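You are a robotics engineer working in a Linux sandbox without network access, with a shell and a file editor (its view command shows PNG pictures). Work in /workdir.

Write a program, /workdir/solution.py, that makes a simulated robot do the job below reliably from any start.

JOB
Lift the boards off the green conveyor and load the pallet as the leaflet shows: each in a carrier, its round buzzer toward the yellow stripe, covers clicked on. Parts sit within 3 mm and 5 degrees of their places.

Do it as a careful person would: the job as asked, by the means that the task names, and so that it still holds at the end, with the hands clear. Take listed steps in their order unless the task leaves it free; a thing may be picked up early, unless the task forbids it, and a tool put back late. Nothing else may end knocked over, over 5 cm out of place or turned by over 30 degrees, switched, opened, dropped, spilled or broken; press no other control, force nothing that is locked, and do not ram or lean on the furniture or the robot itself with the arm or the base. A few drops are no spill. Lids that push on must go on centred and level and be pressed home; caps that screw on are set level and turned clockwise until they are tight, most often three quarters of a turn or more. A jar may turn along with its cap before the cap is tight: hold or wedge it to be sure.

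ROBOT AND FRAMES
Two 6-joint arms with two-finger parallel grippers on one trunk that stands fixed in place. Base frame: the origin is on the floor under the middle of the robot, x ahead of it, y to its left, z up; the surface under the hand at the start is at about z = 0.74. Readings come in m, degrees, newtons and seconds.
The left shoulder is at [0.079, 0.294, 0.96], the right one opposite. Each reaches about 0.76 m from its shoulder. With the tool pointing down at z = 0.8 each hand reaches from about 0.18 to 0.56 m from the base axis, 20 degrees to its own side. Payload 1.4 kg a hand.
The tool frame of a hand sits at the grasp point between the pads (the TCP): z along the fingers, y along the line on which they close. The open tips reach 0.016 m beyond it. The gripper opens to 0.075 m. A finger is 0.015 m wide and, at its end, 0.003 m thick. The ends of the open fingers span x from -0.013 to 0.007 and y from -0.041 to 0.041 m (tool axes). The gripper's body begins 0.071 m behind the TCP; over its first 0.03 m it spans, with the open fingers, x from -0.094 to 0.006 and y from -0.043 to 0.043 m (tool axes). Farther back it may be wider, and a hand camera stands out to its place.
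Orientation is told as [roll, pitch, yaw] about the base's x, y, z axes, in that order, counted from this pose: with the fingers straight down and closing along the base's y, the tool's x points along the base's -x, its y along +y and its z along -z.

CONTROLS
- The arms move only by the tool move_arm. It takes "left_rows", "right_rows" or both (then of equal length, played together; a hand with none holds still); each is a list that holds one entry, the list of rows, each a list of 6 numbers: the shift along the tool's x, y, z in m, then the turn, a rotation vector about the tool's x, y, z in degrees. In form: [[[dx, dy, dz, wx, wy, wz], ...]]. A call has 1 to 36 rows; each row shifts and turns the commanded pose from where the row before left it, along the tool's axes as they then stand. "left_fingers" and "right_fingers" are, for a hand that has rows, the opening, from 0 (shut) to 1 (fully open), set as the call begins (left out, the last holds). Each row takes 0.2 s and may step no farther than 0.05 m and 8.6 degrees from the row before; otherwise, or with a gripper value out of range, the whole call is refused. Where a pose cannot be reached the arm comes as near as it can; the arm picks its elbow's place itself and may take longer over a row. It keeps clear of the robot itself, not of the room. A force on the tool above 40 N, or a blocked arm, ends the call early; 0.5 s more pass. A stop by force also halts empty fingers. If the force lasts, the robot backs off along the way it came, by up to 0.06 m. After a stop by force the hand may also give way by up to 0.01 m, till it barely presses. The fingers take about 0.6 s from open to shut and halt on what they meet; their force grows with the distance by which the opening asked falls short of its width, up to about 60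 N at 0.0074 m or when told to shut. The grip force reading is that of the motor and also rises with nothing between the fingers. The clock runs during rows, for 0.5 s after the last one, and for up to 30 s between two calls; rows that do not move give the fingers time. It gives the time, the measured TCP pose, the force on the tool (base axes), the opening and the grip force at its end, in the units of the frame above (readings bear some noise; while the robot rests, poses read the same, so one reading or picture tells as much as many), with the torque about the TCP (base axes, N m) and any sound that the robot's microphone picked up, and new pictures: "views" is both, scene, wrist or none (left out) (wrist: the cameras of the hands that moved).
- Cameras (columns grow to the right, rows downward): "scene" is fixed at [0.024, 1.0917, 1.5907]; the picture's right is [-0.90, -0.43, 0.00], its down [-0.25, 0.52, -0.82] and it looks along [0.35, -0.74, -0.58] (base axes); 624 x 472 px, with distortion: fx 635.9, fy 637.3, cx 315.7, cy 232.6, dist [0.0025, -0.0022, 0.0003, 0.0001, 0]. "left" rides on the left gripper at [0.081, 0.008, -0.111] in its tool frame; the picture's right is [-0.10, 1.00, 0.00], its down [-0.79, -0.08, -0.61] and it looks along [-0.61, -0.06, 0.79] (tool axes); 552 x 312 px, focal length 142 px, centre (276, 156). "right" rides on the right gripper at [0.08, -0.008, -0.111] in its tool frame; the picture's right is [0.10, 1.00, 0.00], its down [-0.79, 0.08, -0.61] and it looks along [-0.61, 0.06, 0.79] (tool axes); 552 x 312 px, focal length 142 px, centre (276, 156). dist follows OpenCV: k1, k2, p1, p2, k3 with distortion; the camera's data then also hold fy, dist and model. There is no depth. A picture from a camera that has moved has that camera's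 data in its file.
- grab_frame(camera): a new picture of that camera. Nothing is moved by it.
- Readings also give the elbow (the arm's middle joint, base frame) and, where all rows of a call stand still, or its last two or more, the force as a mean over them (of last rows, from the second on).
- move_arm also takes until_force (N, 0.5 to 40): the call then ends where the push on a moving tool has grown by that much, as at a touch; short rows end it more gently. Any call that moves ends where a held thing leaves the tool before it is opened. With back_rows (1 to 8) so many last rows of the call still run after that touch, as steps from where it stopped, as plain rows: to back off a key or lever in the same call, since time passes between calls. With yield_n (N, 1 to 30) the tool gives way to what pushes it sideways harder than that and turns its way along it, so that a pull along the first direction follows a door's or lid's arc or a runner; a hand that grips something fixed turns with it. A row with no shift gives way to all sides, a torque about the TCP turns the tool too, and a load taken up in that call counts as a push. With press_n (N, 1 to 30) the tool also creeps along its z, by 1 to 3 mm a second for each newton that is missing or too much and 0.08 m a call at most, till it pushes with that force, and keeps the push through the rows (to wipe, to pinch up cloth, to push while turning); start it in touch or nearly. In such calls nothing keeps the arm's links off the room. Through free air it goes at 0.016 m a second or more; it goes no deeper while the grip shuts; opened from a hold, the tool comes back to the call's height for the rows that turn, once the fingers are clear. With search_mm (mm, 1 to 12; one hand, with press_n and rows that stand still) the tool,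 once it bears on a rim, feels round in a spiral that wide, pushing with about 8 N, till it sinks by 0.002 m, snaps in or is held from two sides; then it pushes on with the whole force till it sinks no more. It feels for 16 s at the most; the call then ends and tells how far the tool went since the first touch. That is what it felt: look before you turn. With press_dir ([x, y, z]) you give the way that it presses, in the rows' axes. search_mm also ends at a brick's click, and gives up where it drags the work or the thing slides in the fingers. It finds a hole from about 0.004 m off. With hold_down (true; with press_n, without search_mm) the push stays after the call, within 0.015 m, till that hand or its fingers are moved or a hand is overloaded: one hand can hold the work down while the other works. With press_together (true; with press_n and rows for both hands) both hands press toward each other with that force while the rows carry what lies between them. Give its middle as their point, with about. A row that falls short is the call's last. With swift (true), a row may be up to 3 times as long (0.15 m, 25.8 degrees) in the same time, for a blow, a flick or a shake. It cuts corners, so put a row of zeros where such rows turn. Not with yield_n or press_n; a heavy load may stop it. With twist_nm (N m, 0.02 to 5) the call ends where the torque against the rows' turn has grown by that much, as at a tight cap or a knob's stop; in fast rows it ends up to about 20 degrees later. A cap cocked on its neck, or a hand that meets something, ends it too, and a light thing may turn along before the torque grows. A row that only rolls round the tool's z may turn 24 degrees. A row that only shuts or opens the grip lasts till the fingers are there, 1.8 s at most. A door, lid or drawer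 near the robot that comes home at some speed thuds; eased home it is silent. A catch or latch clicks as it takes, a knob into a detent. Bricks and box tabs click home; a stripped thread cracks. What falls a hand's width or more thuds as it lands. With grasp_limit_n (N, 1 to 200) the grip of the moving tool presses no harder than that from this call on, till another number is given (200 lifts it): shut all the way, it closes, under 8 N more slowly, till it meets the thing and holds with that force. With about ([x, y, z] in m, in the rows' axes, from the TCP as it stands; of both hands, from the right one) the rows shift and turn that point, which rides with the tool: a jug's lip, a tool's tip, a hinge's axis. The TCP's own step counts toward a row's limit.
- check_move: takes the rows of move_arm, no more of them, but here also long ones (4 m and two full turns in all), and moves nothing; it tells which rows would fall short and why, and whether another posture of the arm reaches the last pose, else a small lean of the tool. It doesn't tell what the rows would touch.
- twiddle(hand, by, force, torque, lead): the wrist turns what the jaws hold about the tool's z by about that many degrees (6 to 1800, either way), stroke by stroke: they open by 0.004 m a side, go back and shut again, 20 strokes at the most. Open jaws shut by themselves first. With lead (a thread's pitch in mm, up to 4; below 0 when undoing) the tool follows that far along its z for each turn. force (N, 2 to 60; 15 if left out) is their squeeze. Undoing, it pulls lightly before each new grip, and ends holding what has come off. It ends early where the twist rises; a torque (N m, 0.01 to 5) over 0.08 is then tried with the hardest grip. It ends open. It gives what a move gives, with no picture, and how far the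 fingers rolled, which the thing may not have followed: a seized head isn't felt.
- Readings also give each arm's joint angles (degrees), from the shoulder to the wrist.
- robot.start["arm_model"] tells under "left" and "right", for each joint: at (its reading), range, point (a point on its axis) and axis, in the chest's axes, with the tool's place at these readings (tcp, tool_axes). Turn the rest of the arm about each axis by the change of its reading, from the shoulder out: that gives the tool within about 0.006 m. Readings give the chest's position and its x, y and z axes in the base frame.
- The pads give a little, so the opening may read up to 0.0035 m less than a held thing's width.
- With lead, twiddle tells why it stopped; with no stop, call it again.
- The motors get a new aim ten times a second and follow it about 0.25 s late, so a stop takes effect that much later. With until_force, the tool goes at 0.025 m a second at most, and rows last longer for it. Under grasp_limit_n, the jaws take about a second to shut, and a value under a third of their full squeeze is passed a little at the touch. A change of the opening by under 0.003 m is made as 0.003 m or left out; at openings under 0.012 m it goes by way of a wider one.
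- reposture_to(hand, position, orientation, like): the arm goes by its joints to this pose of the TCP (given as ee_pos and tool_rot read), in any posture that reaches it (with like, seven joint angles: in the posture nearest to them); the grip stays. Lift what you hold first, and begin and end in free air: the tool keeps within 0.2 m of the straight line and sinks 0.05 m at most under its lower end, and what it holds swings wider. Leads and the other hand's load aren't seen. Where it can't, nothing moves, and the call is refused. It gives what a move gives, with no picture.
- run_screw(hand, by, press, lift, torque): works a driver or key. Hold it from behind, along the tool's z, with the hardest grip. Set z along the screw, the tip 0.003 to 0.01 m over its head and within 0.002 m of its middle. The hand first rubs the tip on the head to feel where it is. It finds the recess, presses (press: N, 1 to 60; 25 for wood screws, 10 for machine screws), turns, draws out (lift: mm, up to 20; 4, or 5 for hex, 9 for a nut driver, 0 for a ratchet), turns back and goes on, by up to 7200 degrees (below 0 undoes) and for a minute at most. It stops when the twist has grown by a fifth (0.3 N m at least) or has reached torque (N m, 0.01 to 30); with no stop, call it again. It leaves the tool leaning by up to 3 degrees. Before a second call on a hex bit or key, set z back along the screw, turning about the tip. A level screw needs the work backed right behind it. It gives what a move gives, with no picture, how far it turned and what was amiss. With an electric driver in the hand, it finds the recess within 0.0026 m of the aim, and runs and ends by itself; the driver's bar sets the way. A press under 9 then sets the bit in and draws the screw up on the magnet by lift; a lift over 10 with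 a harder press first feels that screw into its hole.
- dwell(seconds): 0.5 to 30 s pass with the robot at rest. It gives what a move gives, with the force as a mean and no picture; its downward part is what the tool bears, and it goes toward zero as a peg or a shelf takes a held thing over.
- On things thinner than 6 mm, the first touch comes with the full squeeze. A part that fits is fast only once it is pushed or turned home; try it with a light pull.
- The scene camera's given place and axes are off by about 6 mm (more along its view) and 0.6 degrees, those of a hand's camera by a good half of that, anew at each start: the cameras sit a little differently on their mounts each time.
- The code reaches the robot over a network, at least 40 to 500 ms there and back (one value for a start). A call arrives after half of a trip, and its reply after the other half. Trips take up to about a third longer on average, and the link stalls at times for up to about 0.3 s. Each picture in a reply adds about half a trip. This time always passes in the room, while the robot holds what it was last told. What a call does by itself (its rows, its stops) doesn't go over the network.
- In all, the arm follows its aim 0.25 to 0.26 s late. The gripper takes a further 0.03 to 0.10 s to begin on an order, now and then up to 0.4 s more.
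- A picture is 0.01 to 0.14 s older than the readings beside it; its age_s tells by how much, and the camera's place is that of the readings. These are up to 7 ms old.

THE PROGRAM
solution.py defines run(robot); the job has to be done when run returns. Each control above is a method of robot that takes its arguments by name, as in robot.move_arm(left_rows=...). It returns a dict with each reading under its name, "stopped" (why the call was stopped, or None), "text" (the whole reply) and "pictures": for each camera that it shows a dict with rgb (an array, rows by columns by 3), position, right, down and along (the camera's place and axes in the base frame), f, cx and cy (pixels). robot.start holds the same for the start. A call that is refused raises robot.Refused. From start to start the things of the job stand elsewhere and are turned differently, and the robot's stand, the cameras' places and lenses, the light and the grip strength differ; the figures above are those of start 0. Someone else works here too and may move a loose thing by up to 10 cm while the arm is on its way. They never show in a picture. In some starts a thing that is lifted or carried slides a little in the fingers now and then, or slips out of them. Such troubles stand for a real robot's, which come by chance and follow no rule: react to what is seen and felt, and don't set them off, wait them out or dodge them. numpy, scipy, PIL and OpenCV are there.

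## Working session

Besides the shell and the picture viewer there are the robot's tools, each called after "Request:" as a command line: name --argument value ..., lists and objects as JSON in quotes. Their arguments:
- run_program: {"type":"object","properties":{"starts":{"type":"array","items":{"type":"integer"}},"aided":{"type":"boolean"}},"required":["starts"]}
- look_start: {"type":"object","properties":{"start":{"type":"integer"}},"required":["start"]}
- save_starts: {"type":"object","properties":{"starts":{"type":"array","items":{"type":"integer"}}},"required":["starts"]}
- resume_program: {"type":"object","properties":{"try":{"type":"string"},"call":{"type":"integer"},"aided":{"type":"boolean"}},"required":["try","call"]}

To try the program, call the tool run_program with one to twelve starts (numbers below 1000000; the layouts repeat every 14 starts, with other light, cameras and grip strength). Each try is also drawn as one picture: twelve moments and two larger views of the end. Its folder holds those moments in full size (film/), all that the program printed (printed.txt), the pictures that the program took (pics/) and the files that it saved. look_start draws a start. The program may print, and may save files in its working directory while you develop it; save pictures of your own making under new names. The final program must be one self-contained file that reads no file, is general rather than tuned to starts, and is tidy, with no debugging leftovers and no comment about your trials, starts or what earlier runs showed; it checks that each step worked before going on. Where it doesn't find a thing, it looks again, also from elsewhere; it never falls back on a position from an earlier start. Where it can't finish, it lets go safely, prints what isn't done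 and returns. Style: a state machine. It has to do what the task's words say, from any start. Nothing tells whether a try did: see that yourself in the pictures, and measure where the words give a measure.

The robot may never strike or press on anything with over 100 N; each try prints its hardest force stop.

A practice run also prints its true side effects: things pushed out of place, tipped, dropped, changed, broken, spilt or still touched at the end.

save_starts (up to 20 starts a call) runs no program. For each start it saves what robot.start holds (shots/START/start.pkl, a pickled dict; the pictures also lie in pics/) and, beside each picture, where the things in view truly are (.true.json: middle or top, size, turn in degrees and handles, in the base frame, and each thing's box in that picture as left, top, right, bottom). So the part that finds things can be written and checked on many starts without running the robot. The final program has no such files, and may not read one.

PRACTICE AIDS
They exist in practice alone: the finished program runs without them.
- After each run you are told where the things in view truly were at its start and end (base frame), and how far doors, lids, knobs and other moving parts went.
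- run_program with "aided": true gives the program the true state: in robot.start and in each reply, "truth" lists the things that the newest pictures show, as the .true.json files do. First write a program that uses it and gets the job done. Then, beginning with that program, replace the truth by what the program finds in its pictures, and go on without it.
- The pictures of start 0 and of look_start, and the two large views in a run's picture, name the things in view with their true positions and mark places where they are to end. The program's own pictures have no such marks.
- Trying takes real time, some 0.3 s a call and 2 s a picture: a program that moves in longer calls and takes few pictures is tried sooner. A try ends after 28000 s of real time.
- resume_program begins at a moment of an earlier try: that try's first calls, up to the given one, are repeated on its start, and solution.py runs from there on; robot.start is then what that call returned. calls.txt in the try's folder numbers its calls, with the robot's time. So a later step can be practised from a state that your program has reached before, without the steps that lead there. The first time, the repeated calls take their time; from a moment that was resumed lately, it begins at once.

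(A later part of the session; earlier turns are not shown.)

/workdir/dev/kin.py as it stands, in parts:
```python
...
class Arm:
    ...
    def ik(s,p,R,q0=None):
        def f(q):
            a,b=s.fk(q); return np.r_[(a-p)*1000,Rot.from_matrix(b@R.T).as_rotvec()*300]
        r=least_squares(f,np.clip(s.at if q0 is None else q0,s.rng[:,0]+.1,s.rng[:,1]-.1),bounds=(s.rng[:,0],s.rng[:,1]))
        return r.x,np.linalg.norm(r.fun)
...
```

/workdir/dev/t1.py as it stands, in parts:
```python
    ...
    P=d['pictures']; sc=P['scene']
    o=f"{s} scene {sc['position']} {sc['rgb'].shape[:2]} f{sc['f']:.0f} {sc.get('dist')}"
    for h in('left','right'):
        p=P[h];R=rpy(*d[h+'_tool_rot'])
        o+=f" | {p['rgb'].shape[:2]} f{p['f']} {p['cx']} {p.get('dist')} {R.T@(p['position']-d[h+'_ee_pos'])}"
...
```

View /tmp/a.png

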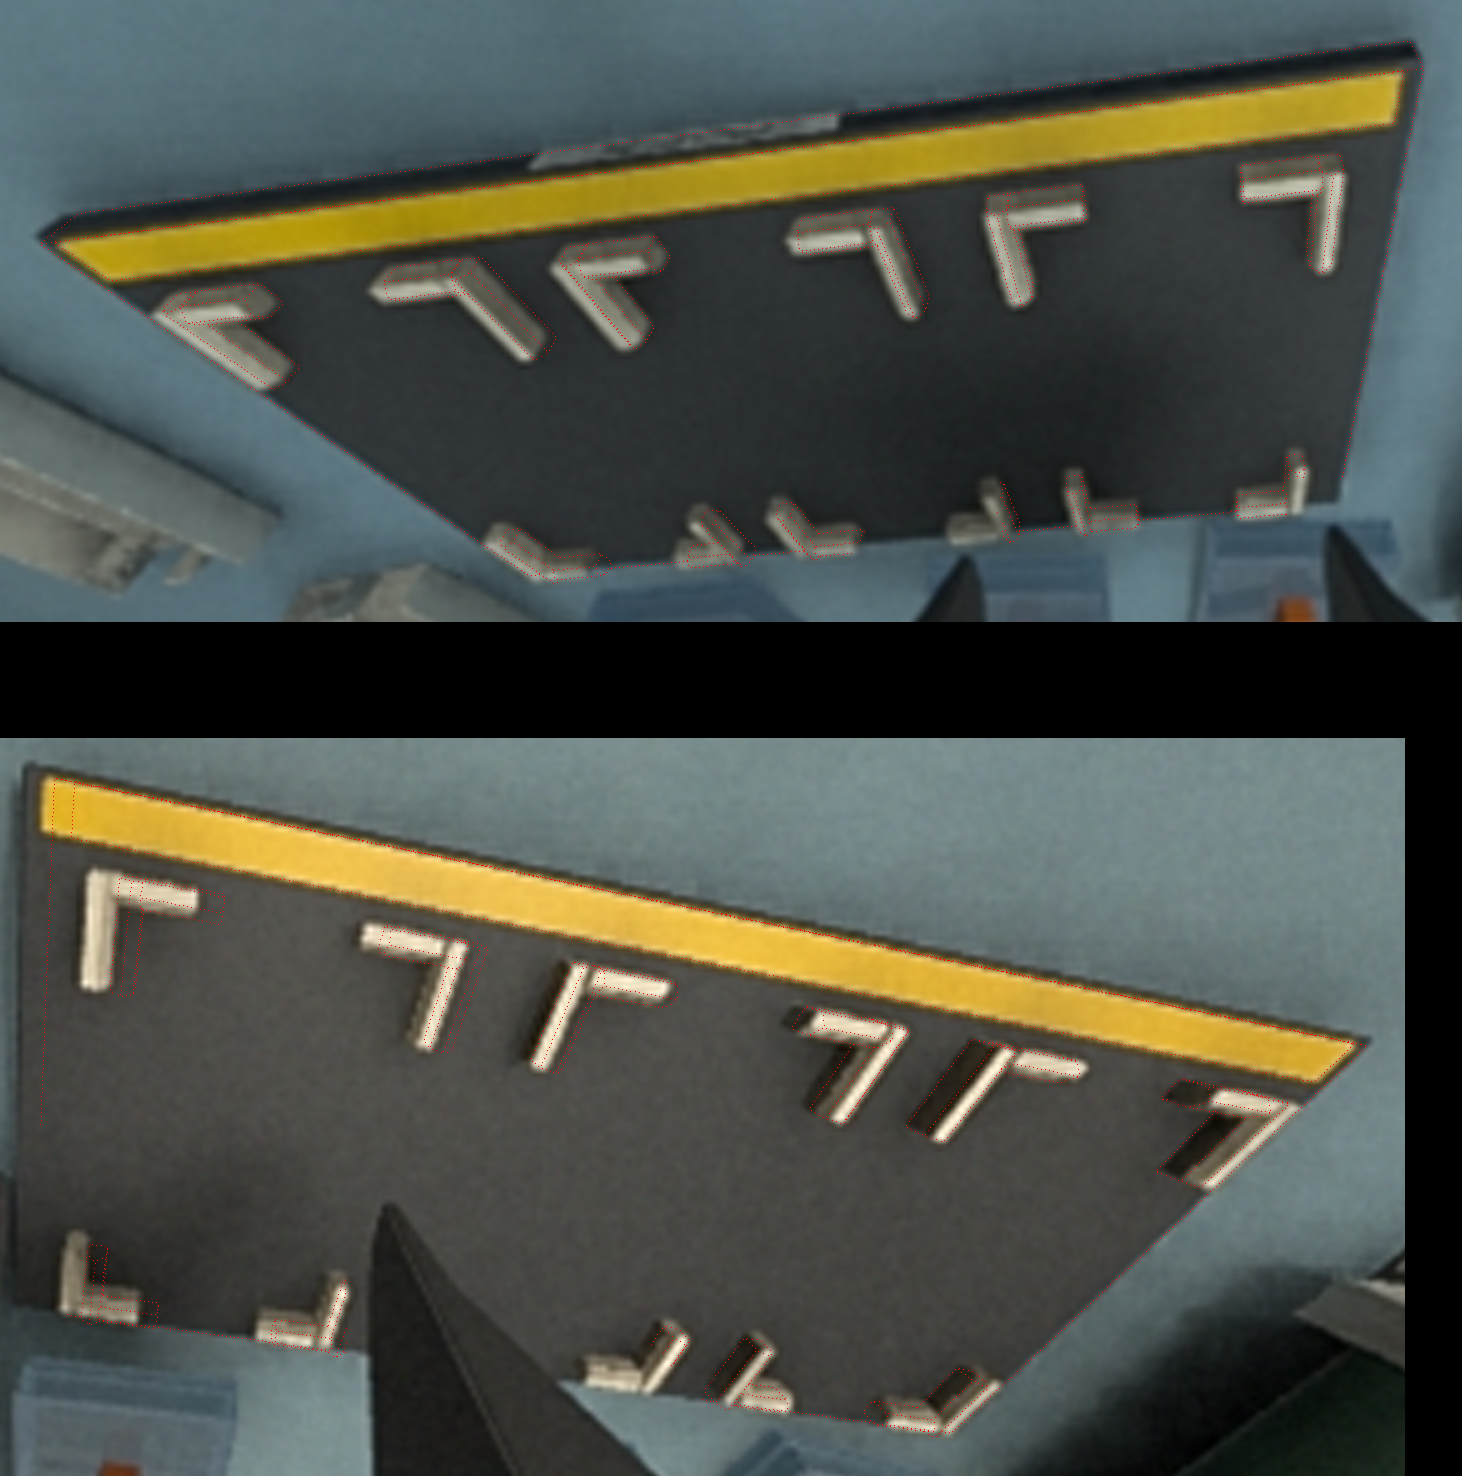

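```bash
cd /workdir/dev; cat > vis.py <<'EOF'
import numpy as np, cv2, pickle, json, time
from scipy.spatial.transform import Rotation as Rot
from scipy.spatial import ConvexHull
from scipy import sparse
from scipy.sparse.linalg import splu
np.set_printoptions(precision=2,suppress=True,linewidth=200)
DOWN=np.diag([-1.,1,-1])
def pose(p=(0,0,0),R=np.eye(3)):
    T=np.eye(4);T[:3,:3]=R;T[:3,3]=p;return T
def eul(r,p,y): return Rot.from_euler('xyz',[r,p,y],degrees=True).as_matrix()
def inv(T): return pose(-T[:3,:3].T@T[:3,3],T[:3,:3].T)
def ap(T,P): return np.asarray(P)@T[:3,:3].T+T[:3,3]
def nudge(T,d): return T@pose(d[:3],Rot.from_rotvec(d[3:]).as_matrix())
def diff(A,B):
    D=inv(A)@B; return np.r_[D[:3,3],Rot.from_matrix(D[:3,:3]).as_rotvec()]
def show(T): return np.r_[T[:3,3]*1000,Rot.from_matrix(T[:3,:3]).as_euler('xyz',degrees=True)]
def tool(r,h): return pose(r[h+'_ee_pos'],eul(*r[h+'_tool_rot'])@DOWN)
COL=dict(plate=(60,62,62),yellow=(220,180,30),guide=(175,170,150),alu=(150,147,132),orange=(205,95,30),clear=(75,105,135),
 green=(35,110,60),blue=(30,70,150),plug=(150,135,110),black=(30,30,32),white=(215,215,205),finger=(42,42,42),table=(100,130,142),belt=(30,62,42))
class Shape:
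    def __init__(s): s.edges=[];s.solids=[]
    def line(s,pts,closed=False):
        pts=np.array(pts,float)/1000
        s.edges+=list(zip(pts,np.roll(pts,-1,0)))[:None if closed else -1]
    def solid(s,pts,mat):
        pts=np.array(pts,float)/1000; eq=ConvexHull(pts).equations
        eq=eq[np.sort(np.unique(eq.round(5),axis=0,return_index=True)[1])]
        s.solids.append((eq,pts,mat))
    def prism(s,A,B,mat,edges='all'):
        if edges: s.line(B,True)
        if edges=='all':
            s.line(A,True)
            for a,b in zip(A,B): s.line([a,b])
        s.solid(list(A)+list(B),mat)
    def box(s,x,y,z,mat,edges='all'):
        s.prism(*[[(x[0],y[0],h),(x[1],y[0],h),(x[1],y[1],h),(x[0],y[1],h)] for h in z],mat,edges)
    def rod(s,x,y,z,r,mat,n=10):
        s.prism(*[[(x+r*np.cos(a),y+r*np.sin(a),h) for a in np.arange(n)*2*np.pi/n] for h in z],mat,'top')
    def done(s):
        s.E=np.array(s.edges); return s
class View:
    def __init__(s,p):
        s.rgb=np.asarray(p['rgb'])[...,:3].astype(np.float32); s.f=np.array([p['f'],p.get('fy',p['f'])]); s.c=np.array([p['cx'],p['cy']])-0.5
        s.T=pose(p['position'],Rot.from_matrix(np.array([p['right'],p['down'],p['along']]).T).as_matrix())
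        s.size=np.array(s.rgb.shape[1::-1]); s.mask=np.zeros(s.rgb.shape[:2],np.uint8); s.blur=0.75
    def px(s,Pc): return Pc[...,:2]/np.maximum(Pc[...,2:],1e-3)*s.f+s.c
    def at(s,img,uv):
        uv=uv.astype(np.float32); sh=uv.shape[:-1]; uv=uv.reshape(len(uv),-1,2)
        return cv2.remap(img,uv[...,0],uv[...,1],cv2.INTER_CUBIC if img.dtype!=np.uint8 else cv2.INTER_NEAREST,borderMode=cv2.BORDER_REPLICATE).reshape(sh+img.shape[2:])
def cast(v,items,uv):
    """nearness (1/depth) of the first opaque face, its number (0: none), and a code for the clear faces before it"""
    xy=((uv.reshape(-1,2)-v.c)/v.f).T.astype(np.float32); N=xy.shape[1]
    near=np.zeros(N,np.float32); face=np.zeros(N,np.int64); mats=[None]; veils=[]
    for sh,T in items:
        for eq,pts,mat in sh.solids:
            base=len(mats); mats+=[mat]*len(eq)
            Pc=ap(T,pts)
            if Pc[:,2].min()>0.002:
                q=Pc[:,:2]/Pc[:,2:]; lo,hi=q.min(0),q.max(0)
                k=np.flatnonzero((xy[0]>=lo[0])&(xy[0]<=hi[0])&(xy[1]>=lo[1])&(xy[1]<=hi[1]))
            else: k=np.arange(N)
            if not len(k): continue
            n=eq[:,:3]@T[:3,:3].T; d=eq[:,3]-n@T[:3,3]; front=np.flatnonzero(d>0)
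            if not len(front): continue
            co=(-n/d[:,None]).astype(np.float32); w=co[:,:2]@xy[:,k]+co[:,2:]
            wf=w[front]; enter=wf.min(0); hit=enter>np.maximum(w[d<=0].max(0),near[k])
            k=k[hit]; f=base+front[wf[:,hit].argmin(0)]
            if mat=='clear': veils.append((k,enter[hit],f))
            else: near[k]=enter[hit]; face[k]=f
    veil=np.zeros(N,np.int64)
    for k,w,f in veils: veil[k]+=(w>near[k])*(f*f*7919%10007+1)
    sh=uv.shape[:-1]
    return near.reshape(sh),face.reshape(sh),veil.reshape(sh),mats
def samples(v,items,step=2.0,most=700):
    shape,Tco=items[0]
    E=ap(Tco,shape.E); ok=(E[...,2]>0.01).all(1)
    uv=v.px(E); L=np.linalg.norm(uv[:,1]-uv[:,0],axis=1)
    n=np.where(ok,np.minimum(L/step+.3,300),0).astype(int)
    e=np.repeat(np.arange(len(n)),n); j=np.arange(n.sum())-np.repeat(np.cumsum(n)-n,n); t=(j+.5)/n[e]
    za,zb=E[e,0,2],E[e,1,2]; t=t*za/(t*za+(1-t)*zb)
    Pc=E[e,0]+(E[e,1]-E[e,0])*t[:,None]; q=v.px(Pc)
    k=np.flatnonzero(((q>4)&(q<v.size-5)).all(1))
    if len(k): k=k[v.at(v.mask,q[k])==0]
    if len(k): k=k[cast(v,items,q[k])[0]*(Pc[k,2]-0.0004)<1]
    if len(k)>most: k=k[np.linspace(0,len(k)-1,most).astype(int)]
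    d=(uv[:,1]-uv[:,0])[e[k]]/L[e[k],None]
    return e[k],t[k],np.c_[-d[:,1],d[:,0]],e[k]*40+j[k]//8
def points(shape,e,t): return shape.E[e,0]+(shape.E[e,1]-shape.E[e,0])*t[:,None]
def measure(v,items,q,n,group,r,adapt,ground='table'):
    h=0.25 if r<=2 else 0.5; soft=max(0.0,r/5-.3); sig=np.hypot(v.blur,soft)
    half=2*sig+.5; m=int(round(half/h)); pad=int(round(2*sig/h)); S=int(round(r/h)); N=len(q)
    ray=lambda c:q[:,None]+((np.arange(-c,c)+.5)*h)[None,:,None]*n[:,None]
    near,face,veil,mats=cast(v,items,ray(m+pad))
    img=cv2.GaussianBlur(v.rgb,(0,0),soft) if soft>.3 else v.rgb
    I=v.at(img,ray(m+S)); I0=I[:,S:S+2*m]
    K=np.exp(-.5*((np.arange(2*m)[:,None]+pad-np.arange(2*(m+pad))[None])*h/sig)**2); K/=K.sum(1,keepdims=True)
    nominal=np.array([COL[x or ground] for x in mats],float)[face]
    nominal=np.where(veil[...,None]>0,.5*nominal+.5*np.array(COL['clear']),nominal)
    if adapt:
        key=(face*100003+veil)*1000003+group[:,None]
        u,first,lab=np.unique(key,return_index=True,return_inverse=True); lab=lab.reshape(N,-1)
        key2=np.where(face>0,face*100003+veil,-key-1)
        u2,first2,lab2=np.unique(key2,return_index=True,return_inverse=True); lab2=lab2.reshape(N,-1)
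        step=2 if h<.3 else 1; Ks=K[::step]
        A=sparse.kron(sparse.identity(N),Ks*(Ks>.004),format='csr')@sparse.csr_matrix((np.ones(lab2.size),(np.arange(lab2.size),lab2.ravel())))
        y=I0[:,::step].reshape(-1,3); gain=y.mean(0)/np.einsum('ij,njc->nic',Ks,nominal).mean((0,1))
        prior=nominal.reshape(-1,3)[first2]*gain; lam=adapt
        c=splu((A.T@A+lam*sparse.identity(len(u2))).tocsc()).solve(A.T@y+lam*prior)
        colour=c[lab2]
    else: colour=nominal
    Tm=np.einsum('ij,njc->nic',K,colour)
    win=np.hanning(2*m+2)[1:-1]**.5; win/=win.sum()
    Tm-=np.einsum('i,nic->nc',win,Tm)[:,None]
    Iw=np.lib.stride_tricks.sliding_window_view(I,2*m,axis=1)
    cross=np.einsum('nsci,nic->ns',Iw,(Tm*win[:,None]).astype(np.float32)); w32=win.astype(np.float32)
    var=np.maximum((np.lib.stride_tricks.sliding_window_view((I*I).sum(2),2*m,axis=1)@w32)-((Iw@w32)**2).sum(2),0)
    tt=np.einsum('i,nic->n',win,Tm*Tm)+1e-6
    gain=np.clip(cross/tt[:,None],*((.75,1.3) if adapt else (.5,1.6)))
    sim=2*gain*cross/(var+gain**2*tt[:,None]+12)
    ts=np.arange(-S,S+1)*h
    a,b,c=sim[:,:-2],sim[:,1:-1],sim[:,2:]
    sc=np.where((b>=a)&(b>c),b-.25*(ts[1:-1]/r)**2,-1); j=sc.argmax(1); i=np.arange(N)
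    a,b,c=a[i,j],b[i,j],c[i,j]
    off=ts[1:-1][j]+.5*h*(a-c)/np.minimum(a-2*b+c,-1e-6)
    mid=m+pad; real=(face[:,mid]!=face[:,mid-1])|(veil[:,mid]!=veil[:,mid-1])
    step_=((colour[:,mid]-colour[:,mid-1])**2).sum(1)
    want=real*step_/(step_+25**2)*tt/(tt+40)
    w=want*np.where(sc[i,j]>0,np.clip((b-.4)/.5,0,1)**2,0)
    return np.where(w>0,off,0),w,want
def jac(v,T,P,n):
    Pc=ap(T,P); z=Pc[:,2]; g=n*v.f/z[:,None]
    g=np.c_[g,-(g*Pc[:,:2]).sum(1)/z]@T[:3,:3]
    return np.c_[g,np.cross(P,g)]
def fit(v,items,sig,radii=(8,6,4,3,2,2,1.5,1.5),ground='table',step=2.):
    shape,T=items[0];T0=T
    for r in radii:
        its=[(shape,T)]+list(items[1:])
        e,t,n,grp=samples(v,its,step,700 if r<=2 else 400); P=points(shape,e,t)
        if len(e)<10: return T,0,0
        q=v.px(ap(T,P)); off,w,want=measure(v,its,q,n,grp,r,0 if r>3 else (3. if r>2 else .3),ground); tgt=(q*n).sum(1)+off
        for it in range(4):
            res=tgt-(v.px(ap(T,P))*n).sum(1); J=jac(v,T,P,n)
            W=w/(1+(res/((.7,.5,.3,.3)[it]*r))**2)**2
            H=J.T@(J*W[:,None])+np.diag(1/np.square(sig))
            T=nudge(T,np.linalg.solve(H,J.T@(W*res)+diff(T,T0)/np.square(sig)))
    return T,float((w*(np.abs(res)<0.5)).sum()/want.sum()),float(w.sum())
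def draw(v,items,scale=3,box=None,n=None,gamma=1):
    im=cv2.resize((255*(v.rgb.clip(0,255)/255)**gamma).astype(np.uint8),None,fx=scale,fy=scale,interpolation=cv2.INTER_CUBIC); Q=[]
    for i,(sh,T) in enumerate(items[:n]):
        e,t,_,_=samples(v,[items[i]]+[o for j,o in enumerate(items) if j!=i],step=4/scale if scale>3 else 1.5,most=9999)
        q=(v.px(ap(T,points(sh,e,t)))+.5)*scale-.5; Q.append(q)
        for x,y in q.round().astype(int): im[y:y+1+(scale>4),x:x+1+(scale>4)]=[(255,0,0),(255,0,255),(0,255,0),(0,255,255)][i%4]
    if box in('auto','first'):
        q=np.vstack(Q if box=='auto' else Q[:1]); lo=np.maximum(q.min(0)-6*scale,0).astype(int); hi=(q.max(0)+6*scale).astype(int); im=im[lo[1]:hi[1],lo[0]:hi[0]]
    elif box: im=im[box[1]*scale:box[3]*scale,box[0]*scale:box[2]*scale]
    return im
def sheet(ims,out='/tmp/a.png',cols=2,size=None):
    if size: ims=[cv2.resize(i,None,fx=size/max(i.shape),fy=size/max(i.shape),interpolation=cv2.INTER_AREA) for i in ims]
    H=max(i.shape[0] for i in ims);W=max(i.shape[1] for i in ims)
    m=np.zeros((H*((len(ims)+cols-1)//cols),W*cols,3),np.uint8)
    for k,i in enumerate(ims): m[k//cols*H:k//cols*H+i.shape[0],k%cols*W:k%cols*W+i.shape[1]]=i
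    cv2.imwrite(out,m[...,::-1])
def darkmask(v):
    m=np.zeros(v.rgb.shape[:2],np.uint8)
    cv2.fillPoly(m,[np.array([(230,128),(246,128),(250,200),(303,200),(303,126),(322,126),(390,195),(385,240),(340,311),(215,311),(165,240),(140,205)])],1)
    v.mask=m
def pnp(v,P,uv):
    K=np.array([[v.f[0],0,v.c[0]],[0,v.f[1],v.c[1]],[0,0,1]])
    ok,r,t=cv2.solvePnP(np.array(P,float)/1000,np.array(uv,float),K,None,flags=cv2.SOLVEPNP_SQPNP)
    return pose(t.ravel(),Rot.from_rotvec(r.ravel()).as_matrix())
def bundle(make,g,free,obs,radii=(3,3,2,2,2,1.5,1.5,1.5,1.5,1.5),psig=3.,step=1.5,verbose=True,ground='table',tsig=(.02,.1)):
    g=dict(g);g0=dict(g)
    for r in radii:
        sh=make(g); shs=[make({**g,k:g[k]+.01}) for k in free]
        m=len(free);N=m+6*len(obs);H=np.zeros((N,N));b=np.zeros(N);allr=[]
        for i,o in enumerate(obs):
            v,T=o[:2]; its=[(sh,T)]+list(o[2] if len(o)>2 else ()); e,t,n,grp=samples(v,its,step,1500); P=points(sh,e,t)
            q=v.px(ap(T,P)); res,w,want=measure(v,its,q,n,grp,r,0 if r>3 else (3. if r>2 else .3),ground); f0=(q*n).sum(1)
            J=np.zeros((len(e),N))
            for k,s2 in enumerate(shs): J[:,k]=((v.px(ap(T,points(s2,e,t)))*n).sum(1)-f0)/.01
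            J[:,m+6*i:m+6*i+6]=jac(v,T,P,n)
            W=w/(1+(res/(0.5*r))**2)**2; H+=J.T@(J*W[:,None]); b+=J.T@(W*res); allr.append((w*(np.abs(res)<.5)).sum()/want.sum())
        H[:m,:m]+=np.eye(m)/psig**2; b[:m]+=np.array([g0[k]-g[k] for k in free])/psig**2
        H[m:,m:]+=np.diag(np.tile([1/tsig[0]**2]*3+[1/tsig[1]**2]*3,len(obs)))
        x=np.linalg.solve(H,b)*1.3
        for k,n_ in enumerate(free): g[n_]+=x[k]
        for i,o in enumerate(obs): o[1]=nudge(o[1],x[m+6*i:m+6*i+6])
    sd=np.sqrt(np.diag(np.linalg.inv(H)))[:m]*.5
    if verbose: print(' '.join(f'{k}={g[k]:.2f}~{s:.2f}' for k,s in zip(free,sd)),np.round(allr,2))
    return g
EOF
cat > shapes0.py <<'EOF'
from vis import *
PAL=dict(top=12,sx0=-66,sx1=-56,sy=157,cx=5,pitch=104,gx=52,gy=35,th=5,lx=18,ly=17,h1=7,h2=10,ridge=2.5,ex=5,ey=0,px=68)
def pallet(g=PAL):
    g=type('G',(),g); s=Shape()
    s.box((-g.px,g.px),(-160,160),(0,g.top),'plate')
    s.box((g.sx0,g.sx1),(-g.sy,g.sy),(g.top-1,g.top+.2),'yellow','top')
    prof=[(0,0),(0,g.h1),(g.ridge,g.h2),(g.th,g.h1),(g.th,0)]
    for k in(-1,0,1):
        for a in(-1,1):
            for b in(-1,1):
                s.prism(*[[(g.cx+a*x,k*g.pitch+b*(g.gy+u),g.top+z) for u,z in prof] for x in(g.gx-g.lx,g.gx+g.ex)],'guide')
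                s.prism(*[[(g.cx+a*(g.gx+u),k*g.pitch+b*y,g.top+z) for u,z in prof] for y in(g.gy-g.ly,g.gy+g.ey)],'guide')
    return s.done()
EOF
cat > t2.py <<'EOF'
from shapes0 import *
log=pickle.load(open('../runs/002_start0/log.pkl','rb'))
P=pallet(); Tp=pose((.449,-.02,.74),eul(0,0,-1))
obs=[]
for i,h in[(4,'left'),(5,'left'),(6,'left'),(7,'left'),(11,'right'),(13,'right'),(14,'right'),(15,'right')]:
    v=View(log[i]['pictures'][h]); darkmask(v); t=time.time()
    T,q,n=fit(v,[(P,inv(v.T)@Tp)],[.02]*3+[.1]*3,radii=(20,14,10,8,6,4,3,2,2))
    print(i,q,n,show(inv(v.T)@Tp@inv(T)),time.time()-t); 
    if q>.4: obs.append([v,T])
g=PAL
g=bundle(pallet,g,['top','sx0','sx1','sy','cx','pitch','gx','gy','th','lx','ly','h1','h2','ex','ey','px','ridge'],obs,radii=[3]*3+[2]*5+[1.5]*8)
for v,T in obs: print(show(inv(v.T)@Tp@inv(T)))
pickle.dump((g,obs),open('pal.pkl','wb'))
sheet([draw(v,[(pallet(g),T)],5,box='auto') for v,T in obs[-3:-1]],cols=1)
EOF
python3 t2.py
```

```text
4 0.7513250839864286 550.4139597340234 [-2.9  -5.69 -7.98 -3.89 -1.2   0.39] 0.10543394088745117
5 0.6462786992407644 514.9612098946475 [-3.75 -9.97 -6.88 -4.51 -0.82  0.83] 0.10738682746887207
6 0.6630195126495916 486.32512296266833 [ -3.03  -5.01 -10.92  -3.96  -0.7    0.17] 0.10459566116333008
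7 0.5986718064107786 540.6067777198383 [ -4.06   0.79 -10.15  -2.95  -0.46   0.15] 0.09977126121520996
11 0.6852191867921322 514.2526419784616 [-6.66 13.12  6.7   4.72  2.14 -0.  ] 0.10054516792297363
13 0.708121012259275 576.4040670983893 [-9.92 12.78  9.62  4.67  0.14 -1.67] 0.10787034034729004
14 0.4929574190652657 382.4194211671896 [-27.52  -3.79  22.66   5.37   8.62   2.83] 0.10811161994934082
15 0.8462611864972337 495.9059287281122 [-4.16 17.35  8.48  5.14  1.48 -0.65] 0.10161280632019043
top=12.54~0.15 sx0=-66.89~0.06 sx1=-57.13~0.05 sy=155.93~0.11 cx=3.68~0.04 pitch=104.23~0.04 gx=51.43~0.05 gy=35.02~0.03 th=4.88~0.03 lx=17.40~0.05 ly=17.07~0.06 h1=9.00~0.05 h2=11.12~0.05 ex=4.86~0.05 ey=-0.15~0.11 px=67.09~0.05 ridge=3.06~0.04 [0.93 0.86 0.89 0.73 0.79 0.84 0.48 0.92]
[ -3.77  -8.22 -10.5   -4.51  -1.07   0.5 ]
[ -4.27 -10.71  -8.34  -4.66  -0.71   0.87]
[ -3.47  -5.04 -12.41  -3.99  -0.61   0.21]
[ -4.96  -0.55 -13.44  -3.79  -0.28   0.28]
[-4.55 13.98  5.41  4.77  2.03 -0.13]
[-8.86 13.6   7.67  4.75 -0.07 -1.85]
[-28.25  -2.54  21.87   5.9    8.89   3.14]
[-1.24 14.12  7.    4.53  1.35 -0.77]
```

View /tmp/a.png

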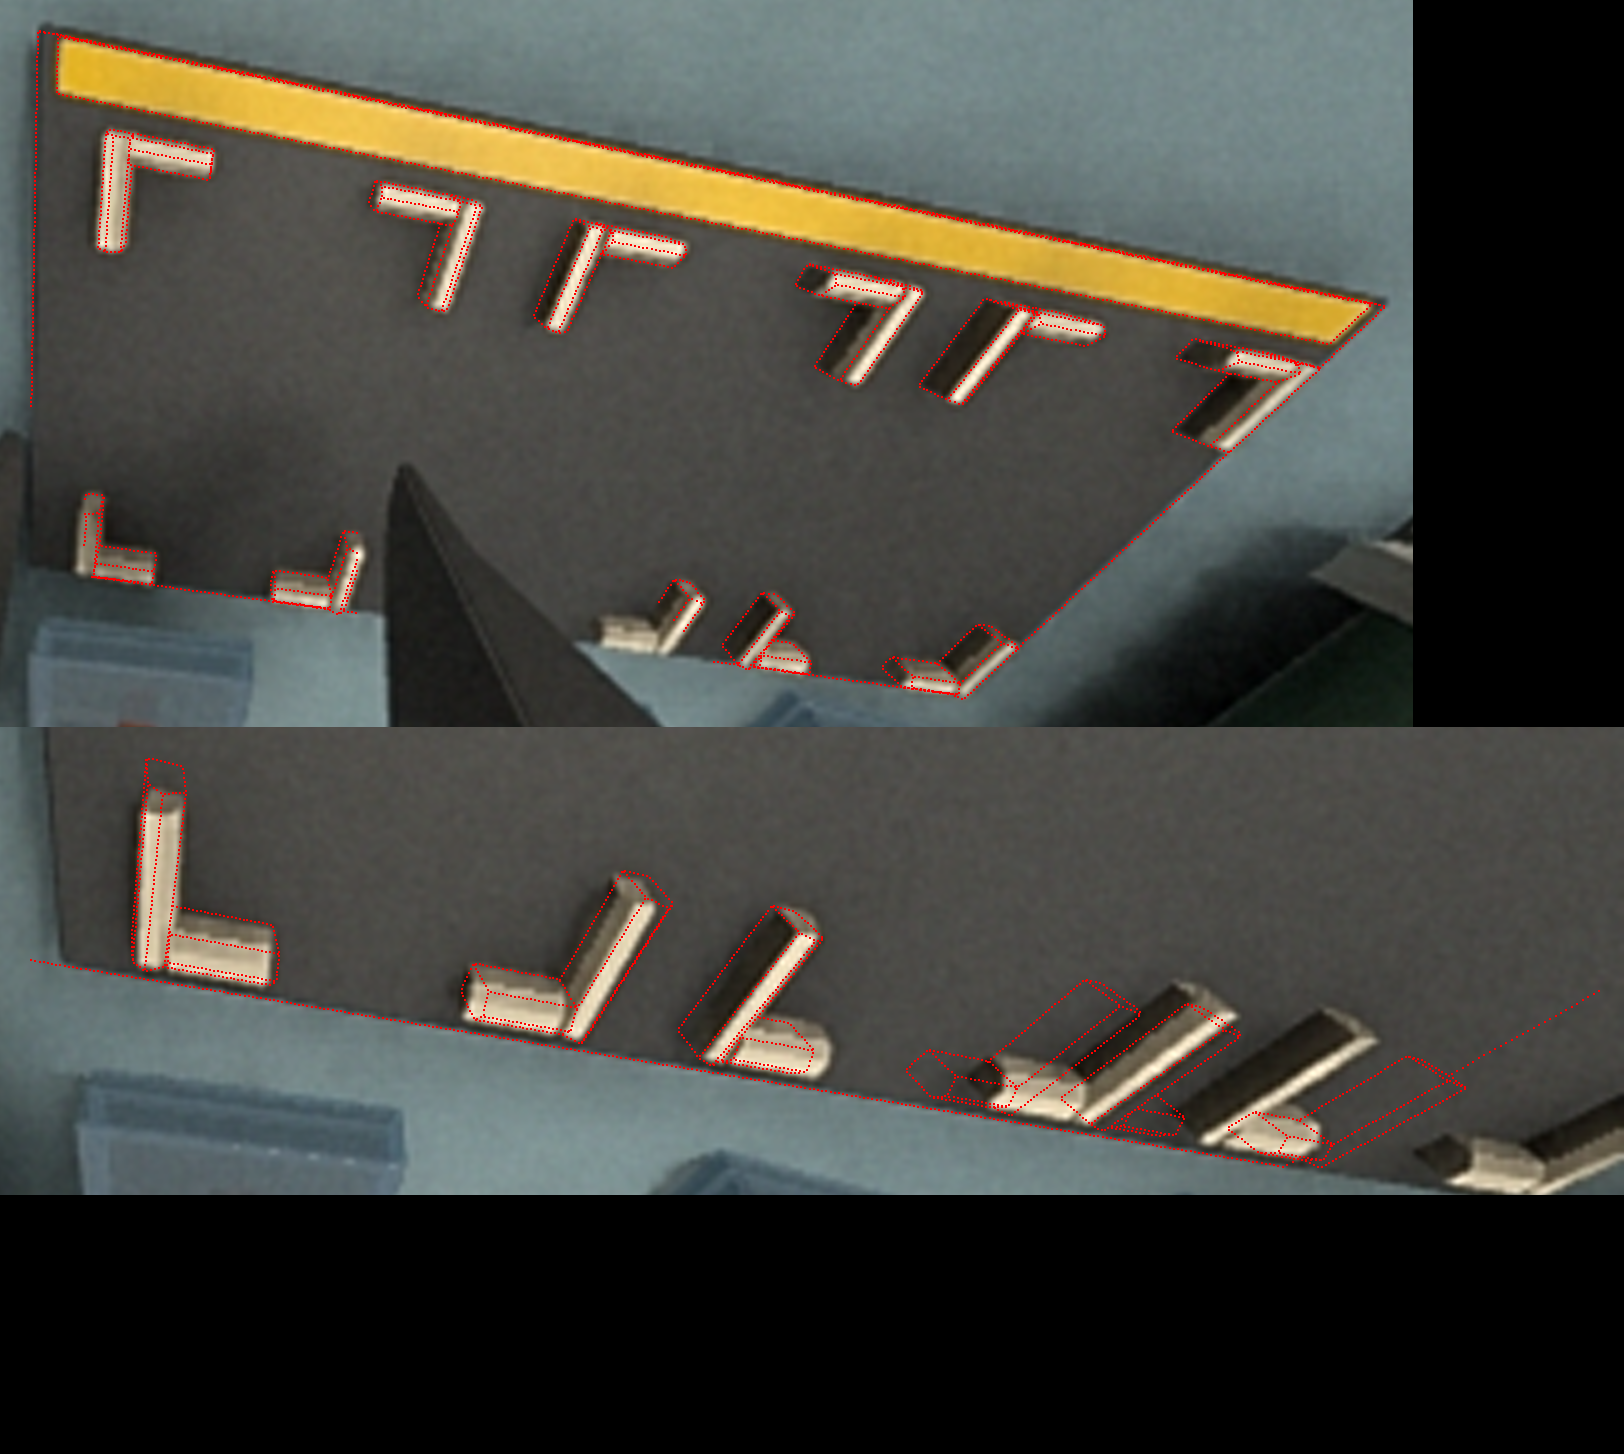

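```bash
cd /workdir; cat > solution.py <<'EOF'
import sys; sys.path.insert(0,'/workdir/dev')
from vis import *
import kin
def rows_to(A,B,step=0.03,ang=6):
    rv=Rot.from_matrix(A[:3,:3].T@B[:3,:3]).as_rotvec(); dp=B[:3,3]-A[:3,3]
    n=int(max(1,np.ceil(np.linalg.norm(dp)/step),np.ceil(np.degrees(np.linalg.norm(rv))/ang)))
    rows=[];R=A[:3,:3]
    for i in range(n):
        rows.append([*(R.T@dp/n),*np.degrees(rv/n)]); R=R@Rot.from_rotvec(rv/n).as_matrix()
    return [[float(x) for x in r] for r in rows]
def run(robot):
    log=[dict(robot.start)]; rng=np.random.default_rng(1)
    cmd={h:tool(robot.start,h) for h in('left','right')}
    arm={h:kin.Arm(robot.start['arm_model'][h]) for h in cmd}
    th=robot.start['truth']; th=th['things'] if isinstance(th,dict) else th
    obj=lambda w:sorted([pose(t['centre'][:2]+[t['foot_top_z'][0]],eul(0,0,t['yaw']+90)) for t in th if w in t['name']],key=lambda T:T[1,3])
    def go(h,T,views='wrist',tag='',**k):
        r=robot.move_arm(**{h+'_rows':[rows_to(cmd[h],T)+[[0]*6]]},views=views,**k)
        cmd[h]=T; r=dict(r); r['cmd']=T; r['hand']=h; r['tag']=tag
        log.append(r); return r
    def over(h,To,p,tilt,yaw=0,roll=0,**k):
        for t in range(tilt,60,3):
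            T=To@pose(np.array(p)/1000,eul(roll,-t,yaw)@DOWN)
            q,e=arm[h].ik(T[:3,3],T[:3,:3])
            if e<.5 and q[2]>25: return go(h,T,**k)
    go('left',pose((.3,.35,.95),DOWN),None); go('right',pose((.3,-.35,.95),DOWN),'both')
    Tp=obj('pallet')[0]
    for h,s in(('left',1),('right',-1)):
        for i in range(12):
            over(h,Tp,(rng.uniform(-60,40),s*rng.uniform(-100,110),rng.uniform(60,130)),int(rng.uniform(-10,30)),rng.uniform(-20,20),rng.uniform(-5,5),tag='pallet')
        cs=obj('cover')[::-s][:2]
        over(h,cs[0],(-60,0,130),20,views=None)
        for c in cs:
            over(h,c,(-50,0,90),10,tag='cover'); over(h,c,(-10,0,75),30,tag='cover');over(h,c,(0,0,62),35,tag='cover'); over(h,c,(-10,0,85),30,yaw=-s*25,tag='cover')
        over(h,Tp,(0,s*100,150),0,views=None)
        if h=='left':
            for b in obj('controller'):
                over(h,b,(0,0,70),0,tag='board'); over(h,b,(30,0,45),0,tag='board'); over(h,b,(20,0,45),30,tag='board'); over(h,b,(20,0,50),20,yaw=30,tag='board')
        else:
            for b in obj('carrier')[::-1]:
                over(h,b,(0,0,90),0,tag='carrier'); over(h,b,(30,0,58),0,tag='carrier'); over(h,b,(20,0,58),30,tag='carrier'); over(h,b,(20,0,60),20,yaw=-35,tag='carrier')
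        go(h,pose((.3,s*.35,.9),DOWN),tag='open')
        for w in(.5,.15,1): go(h,cmd[h],tag='finger',**{h+'_fingers':w}); 
    pickle.dump(log,open('log.pkl','wb'))
EOF
```

```text
(no output)
```

Request:
run_program --starts '[3,5,12]' --aided true

```text
start 3: the program crashed; ended at 0 s after 1 calls; force stops 0; side effects: none; picture: runs/004_start3/film.png
truly, at the start (base frame, m): board pallet middle [0.408, 0.0, 0.751], turned -85.0 degrees; aluminium board carrier middle [0.461, -0.255, 0.753], turned -88.0 degrees; aluminium board carrier middle [0.529, -0.347, 0.753], turned -82.0 degrees; aluminium board carrier middle [0.387, -0.392, 0.753], turned -57.0 degrees; green controller board middle [0.523, 0.368, 0.805], turned -85.0 degrees; blue controller board middle [0.522, 0.512, 0.805], turned -97.0 degrees; green controller board middle [0.534, 0.274, 0.805], turned -93.0 degrees; transit cover middle [0.596, 0.157, 0.758], turned -96.0 degrees; transit cover middle [0.612, 0.016, 0.758], turned -66.0 degrees; transit cover middle [0.584, -0.118, 0.758], turned -105.0 degrees
truly, at the end (base frame, m): board pallet middle [0.408, 0.0, 0.751], turned -85.0 degrees; aluminium board carrier middle [0.461, -0.255, 0.753], turned -88.0 degrees; aluminium board carrier middle [0.529, -0.347, 0.753], turned -82.0 degrees; aluminium board carrier middle [0.387, -0.392, 0.753], turned -57.0 degrees; green controller board middle [0.523, 0.368, 0.805], turned -85.0 degrees; blue controller board middle [0.522, 0.512, 0.805], turned -97.0 degrees; green controller board middle [0.534, 0.274, 0.805], turned -93.0 degrees; transit cover middle [0.596, 0.157, 0.758], turned -96.0 degrees; transit cover middle [0.612, 0.016, 0.758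], turned -66.0 degrees; transit cover middle [0.584, -0.118, 0.758], turned -105.0 degrees
Traceback (most recent call last):
  File "solution.py", line 26, in run
    go('left',pose((.3,.35,.95),DOWN),None); go('right',pose((.3,-.35,.95),DOWN),'both')
    ~~^^^^^^^^^^^^^^^^^^^^^^^^^^^^^^^^^^^^^
  File "solution.py", line 18, in go
    r=robot.move_arm(**{h+'_rows':[rows_to(cmd[h],T)+[[0]*6]]},views=views,**k)
Refused: views must be both, scene, wrist or none

start 5: the program crashed; ended at 0 s after 1 calls; force stops 0; side effects: none; picture: runs/004_start5/film.png
truly, at the start (base frame, m): board pallet middle [0.461, -0.018, 0.751], turned -89.0 degrees; aluminium board carrier middle [0.459, -0.244, 0.753], turned -102.0 degrees; aluminium board carrier middle [0.532, -0.345, 0.753], turned -92.0 degrees; aluminium board carrier middle [0.46, -0.465, 0.753], turned -104.0 degrees; green controller board middle [0.521, 0.364, 0.805], turned -84.0 degrees; blue controller board middle [0.516, 0.486, 0.805], turned -99.0 degrees; green controller board middle [0.512, 0.26, 0.805], turned -90.0 degrees; transit cover middle [0.61, 0.121, 0.758], turned -98.0 degrees; transit cover middle [0.61, 0.012, 0.758], turned -105.0 degrees; transit cover middle [0.609, -0.146, 0.758], turned -95.0 degrees
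truly, at the end (base frame, m): board pallet middle [0.461, -0.018, 0.751], turned -89.0 degrees; aluminium board carrier middle [0.459, -0.244, 0.753], turned -102.0 degrees; aluminium board carrier middle [0.532, -0.345, 0.753], turned -92.0 degrees; aluminium board carrier middle [0.46, -0.465, 0.753], turned -104.0 degrees; green controller board middle [0.521, 0.364, 0.805], turned -84.0 degrees; blue controller board middle [0.516, 0.486, 0.805], turned -99.0 degrees; green controller board middle [0.512, 0.26, 0.805], turned -90.0 degrees; transit cover middle [0.61, 0.121, 0.758], turned -98.0 degrees; transit cover middle [0.61, 0.012, 0.758], turned -105.0 degrees; transit cover middle [0.609, -0.146, 0.758], turned -95.0 degrees
Traceback (most recent call last):
  File "solution.py", line 26, in run
    go('left',pose((.3,.35,.95),DOWN),None); go('right',pose((.3,-.35,.95),DOWN),'both')
    ~~^^^^^^^^^^^^^^^^^^^^^^^^^^^^^^^^^^^^^
  File "solution.py", line 18, in go
    r=robot.move_arm(**{h+'_rows':[rows_to(cmd[h],T)+[[0]*6]]},views=views,**k)
Refused: views must be both, scene, wrist or none

start 12: the program crashed; ended at 0 s after 1 calls; force stops 0; side effects: none; picture: runs/004_start12/film.png
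truly, at the start (base frame, m): board pallet middle [0.431, -0.02, 0.751], turned -99.0 degrees; aluminium board carrier middle [0.603, -0.227, 0.753], turned -89.0 degrees; aluminium board carrier middle [0.421, -0.3, 0.753], turned -69.0 degrees; aluminium board carrier middle [0.593, -0.372, 0.753], turned -100.0 degrees; green controller board middle [0.53, 0.369, 0.805], turned -82.0 degrees; blue controller board middle [0.52, 0.465, 0.805], turned -97.0 degrees; green controller board middle [0.508, 0.28, 0.805], turned -91.0 degrees; transit cover middle [0.598, 0.113, 0.758], turned -96.0 degrees; transit cover middle [0.61, -0.017, 0.758], turned -89.0 degrees; transit cover middle [0.597, -0.12, 0.758], turned -89.0 degrees
truly, at the end (base frame, m): board pallet middle [0.431, -0.02, 0.751], turned -99.0 degrees; aluminium board carrier middle [0.603, -0.227, 0.753], turned -89.0 degrees; aluminium board carrier middle [0.421, -0.3, 0.753], turned -69.0 degrees; aluminium board carrier middle [0.593, -0.372, 0.753], turned -100.0 degrees; green controller board middle [0.53, 0.369, 0.805], turned -82.0 degrees; blue controller board middle [0.52, 0.465, 0.805], turned -97.0 degrees; green controller board middle [0.508, 0.28, 0.805], turned -91.0 degrees; transit cover middle [0.598, 0.113, 0.758], turned -96.0 degrees; transit cover middle [0.61, -0.017, 0.758], turned -89.0 degrees; transit cover middle [0.597, -0.12, 0.758], turned -89.0 degrees
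Traceback (most recent call last):
  File "solution.py", line 26, in run
    go('left',pose((.3,.35,.95),DOWN),None); go('right',pose((.3,-.35,.95),DOWN),'both')
    ~~^^^^^^^^^^^^^^^^^^^^^^^^^^^^^^^^^^^^^
  File "solution.py", line 18, in go
    r=robot.move_arm(**{h+'_rows':[rows_to(cmd[h],T)+[[0]*6]]},views=views,**k)
Refused: views must be both, scene, wrist or none
```

```bash
ls /workdir/runs
```

```text
002_start0
004_start12
004_start3
004_start5
```

```bash
cd /workdir; sed -i "s/views=views,\*\*k)/views=views or 'none',**k)/" solution.py; rm -rf runs/004_*
```

```text
(no output)
```

Request:
run_program --starts '[3,5,12]' --aided true

```text
start 3: the program ran to its end; ended at 164 s after 78 calls; force stops 0; side effects: none; picture: runs/005_start3/film.png
truly, at the start (base frame, m): board pallet middle [0.408, 0.0, 0.751], turned -85.0 degrees; aluminium board carrier middle [0.461, -0.255, 0.753], turned -88.0 degrees; aluminium board carrier middle [0.529, -0.347, 0.753], turned -82.0 degrees; aluminium board carrier middle [0.387, -0.392, 0.753], turned -57.0 degrees; green controller board middle [0.523, 0.368, 0.805], turned -85.0 degrees; blue controller board middle [0.522, 0.512, 0.805], turned -97.0 degrees; green controller board middle [0.534, 0.274, 0.805], turned -93.0 degrees; transit cover middle [0.596, 0.157, 0.758], turned -96.0 degrees; transit cover middle [0.612, 0.016, 0.758], turned -66.0 degrees; transit cover middle [0.584, -0.118, 0.758], turned -105.0 degrees
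truly, at the end (base frame, m): board pallet middle [0.408, 0.0, 0.751], turned -85.0 degrees; aluminium board carrier middle [0.461, -0.255, 0.753], turned -88.0 degrees; aluminium board carrier middle [0.527, -0.347, 0.753], turned -82.0 degrees; aluminium board carrier middle [0.387, -0.392, 0.753], turned -57.0 degrees; green controller board middle [0.523, 0.368, 0.805], turned -85.0 degrees; blue controller board middle [0.518, 0.508, 0.805], turned -97.0 degrees; green controller board middle [0.534, 0.274, 0.805], turned -93.0 degrees; transit cover middle [0.596, 0.157, 0.758], turned -96.0 degrees; transit cover middle [0.612, 0.016, 0.758], turned -66.0 degrees; transit cover middle [0.584, -0.118, 0.758], turned -105.0 degrees

start 5: the program ran to its end; ended at 150 s after 78 calls; force stops 1, the hardest at 40 N; side effects: none; picture: runs/005_start5/film.png
truly, at the start (base frame, m): board pallet middle [0.461, -0.018, 0.751], turned -89.0 degrees; aluminium board carrier middle [0.459, -0.244, 0.753], turned -102.0 degrees; aluminium board carrier middle [0.532, -0.345, 0.753], turned -92.0 degrees; aluminium board carrier middle [0.46, -0.465, 0.753], turned -104.0 degrees; green controller board middle [0.521, 0.364, 0.805], turned -84.0 degrees; blue controller board middle [0.516, 0.486, 0.805], turned -99.0 degrees; green controller board middle [0.512, 0.26, 0.805], turned -90.0 degrees; transit cover middle [0.61, 0.121, 0.758], turned -98.0 degrees; transit cover middle [0.61, 0.012, 0.758], turned -105.0 degrees; transit cover middle [0.609, -0.146, 0.758], turned -95.0 degrees
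truly, at the end (base frame, m): board pallet middle [0.394, -0.008, 0.751], turned -93.0 degrees; aluminium board carrier middle [0.461, -0.242, 0.753], turned -104.0 degrees; aluminium board carrier middle [0.532, -0.345, 0.753], turned -92.0 degrees; aluminium board carrier middle [0.458, -0.464, 0.753], turned -104.0 degrees; green controller board middle [0.482, 0.338, 0.805], turned -96.0 degrees; blue controller board middle [0.516, 0.486, 0.805], turned -99.0 degrees; green controller board middle [0.511, 0.261, 0.805], turned -89.0 degrees; transit cover middle [0.61, 0.121, 0.758], turned -98.0 degrees; transit cover middle [0.61, 0.012, 0.758], turned -105.0 degrees; transit cover middle [0.61, -0.146, 0.758], turned -95.0 degrees

start 12: the program ran to its end; ended at 154 s after 78 calls; force stops 0; side effects: none; picture: runs/005_start12/film.png
truly, at the start (base frame, m): board pallet middle [0.431, -0.02, 0.751], turned -99.0 degrees; aluminium board carrier middle [0.603, -0.227, 0.753], turned -89.0 degrees; aluminium board carrier middle [0.421, -0.3, 0.753], turned -69.0 degrees; aluminium board carrier middle [0.593, -0.372, 0.753], turned -100.0 degrees; green controller board middle [0.53, 0.369, 0.805], turned -82.0 degrees; blue controller board middle [0.52, 0.465, 0.805], turned -97.0 degrees; green controller board middle [0.508, 0.28, 0.805], turned -91.0 degrees; transit cover middle [0.598, 0.113, 0.758], turned -96.0 degrees; transit cover middle [0.61, -0.017, 0.758], turned -89.0 degrees; transit cover middle [0.597, -0.12, 0.758], turned -89.0 degrees
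truly, at the end (base frame, m): board pallet middle [0.431, -0.02, 0.751], turned -99.0 degrees; aluminium board carrier middle [0.602, -0.23, 0.753], turned -89.0 degrees; aluminium board carrier middle [0.421, -0.3, 0.753], turned -69.0 degrees; aluminium board carrier middle [0.593, -0.372, 0.753], turned -100.0 degrees; green controller board middle [0.53, 0.369, 0.805], turned -82.0 degrees; blue controller board middle [0.517, 0.462, 0.805], turned -97.0 degrees; green controller board middle [0.508, 0.28, 0.805], turned -91.0 degrees; transit cover middle [0.598, 0.113, 0.758], turned -96.0 degrees; transit cover middle [0.61, -0.017, 0.758], turned -89.0 degrees; transit cover middle [0.597, -0.12, 0.758], turned -89.0 degrees
```

```bash
ls /workdir/runs
```

```text
002_start0
005_start12
005_start3
005_start5
```

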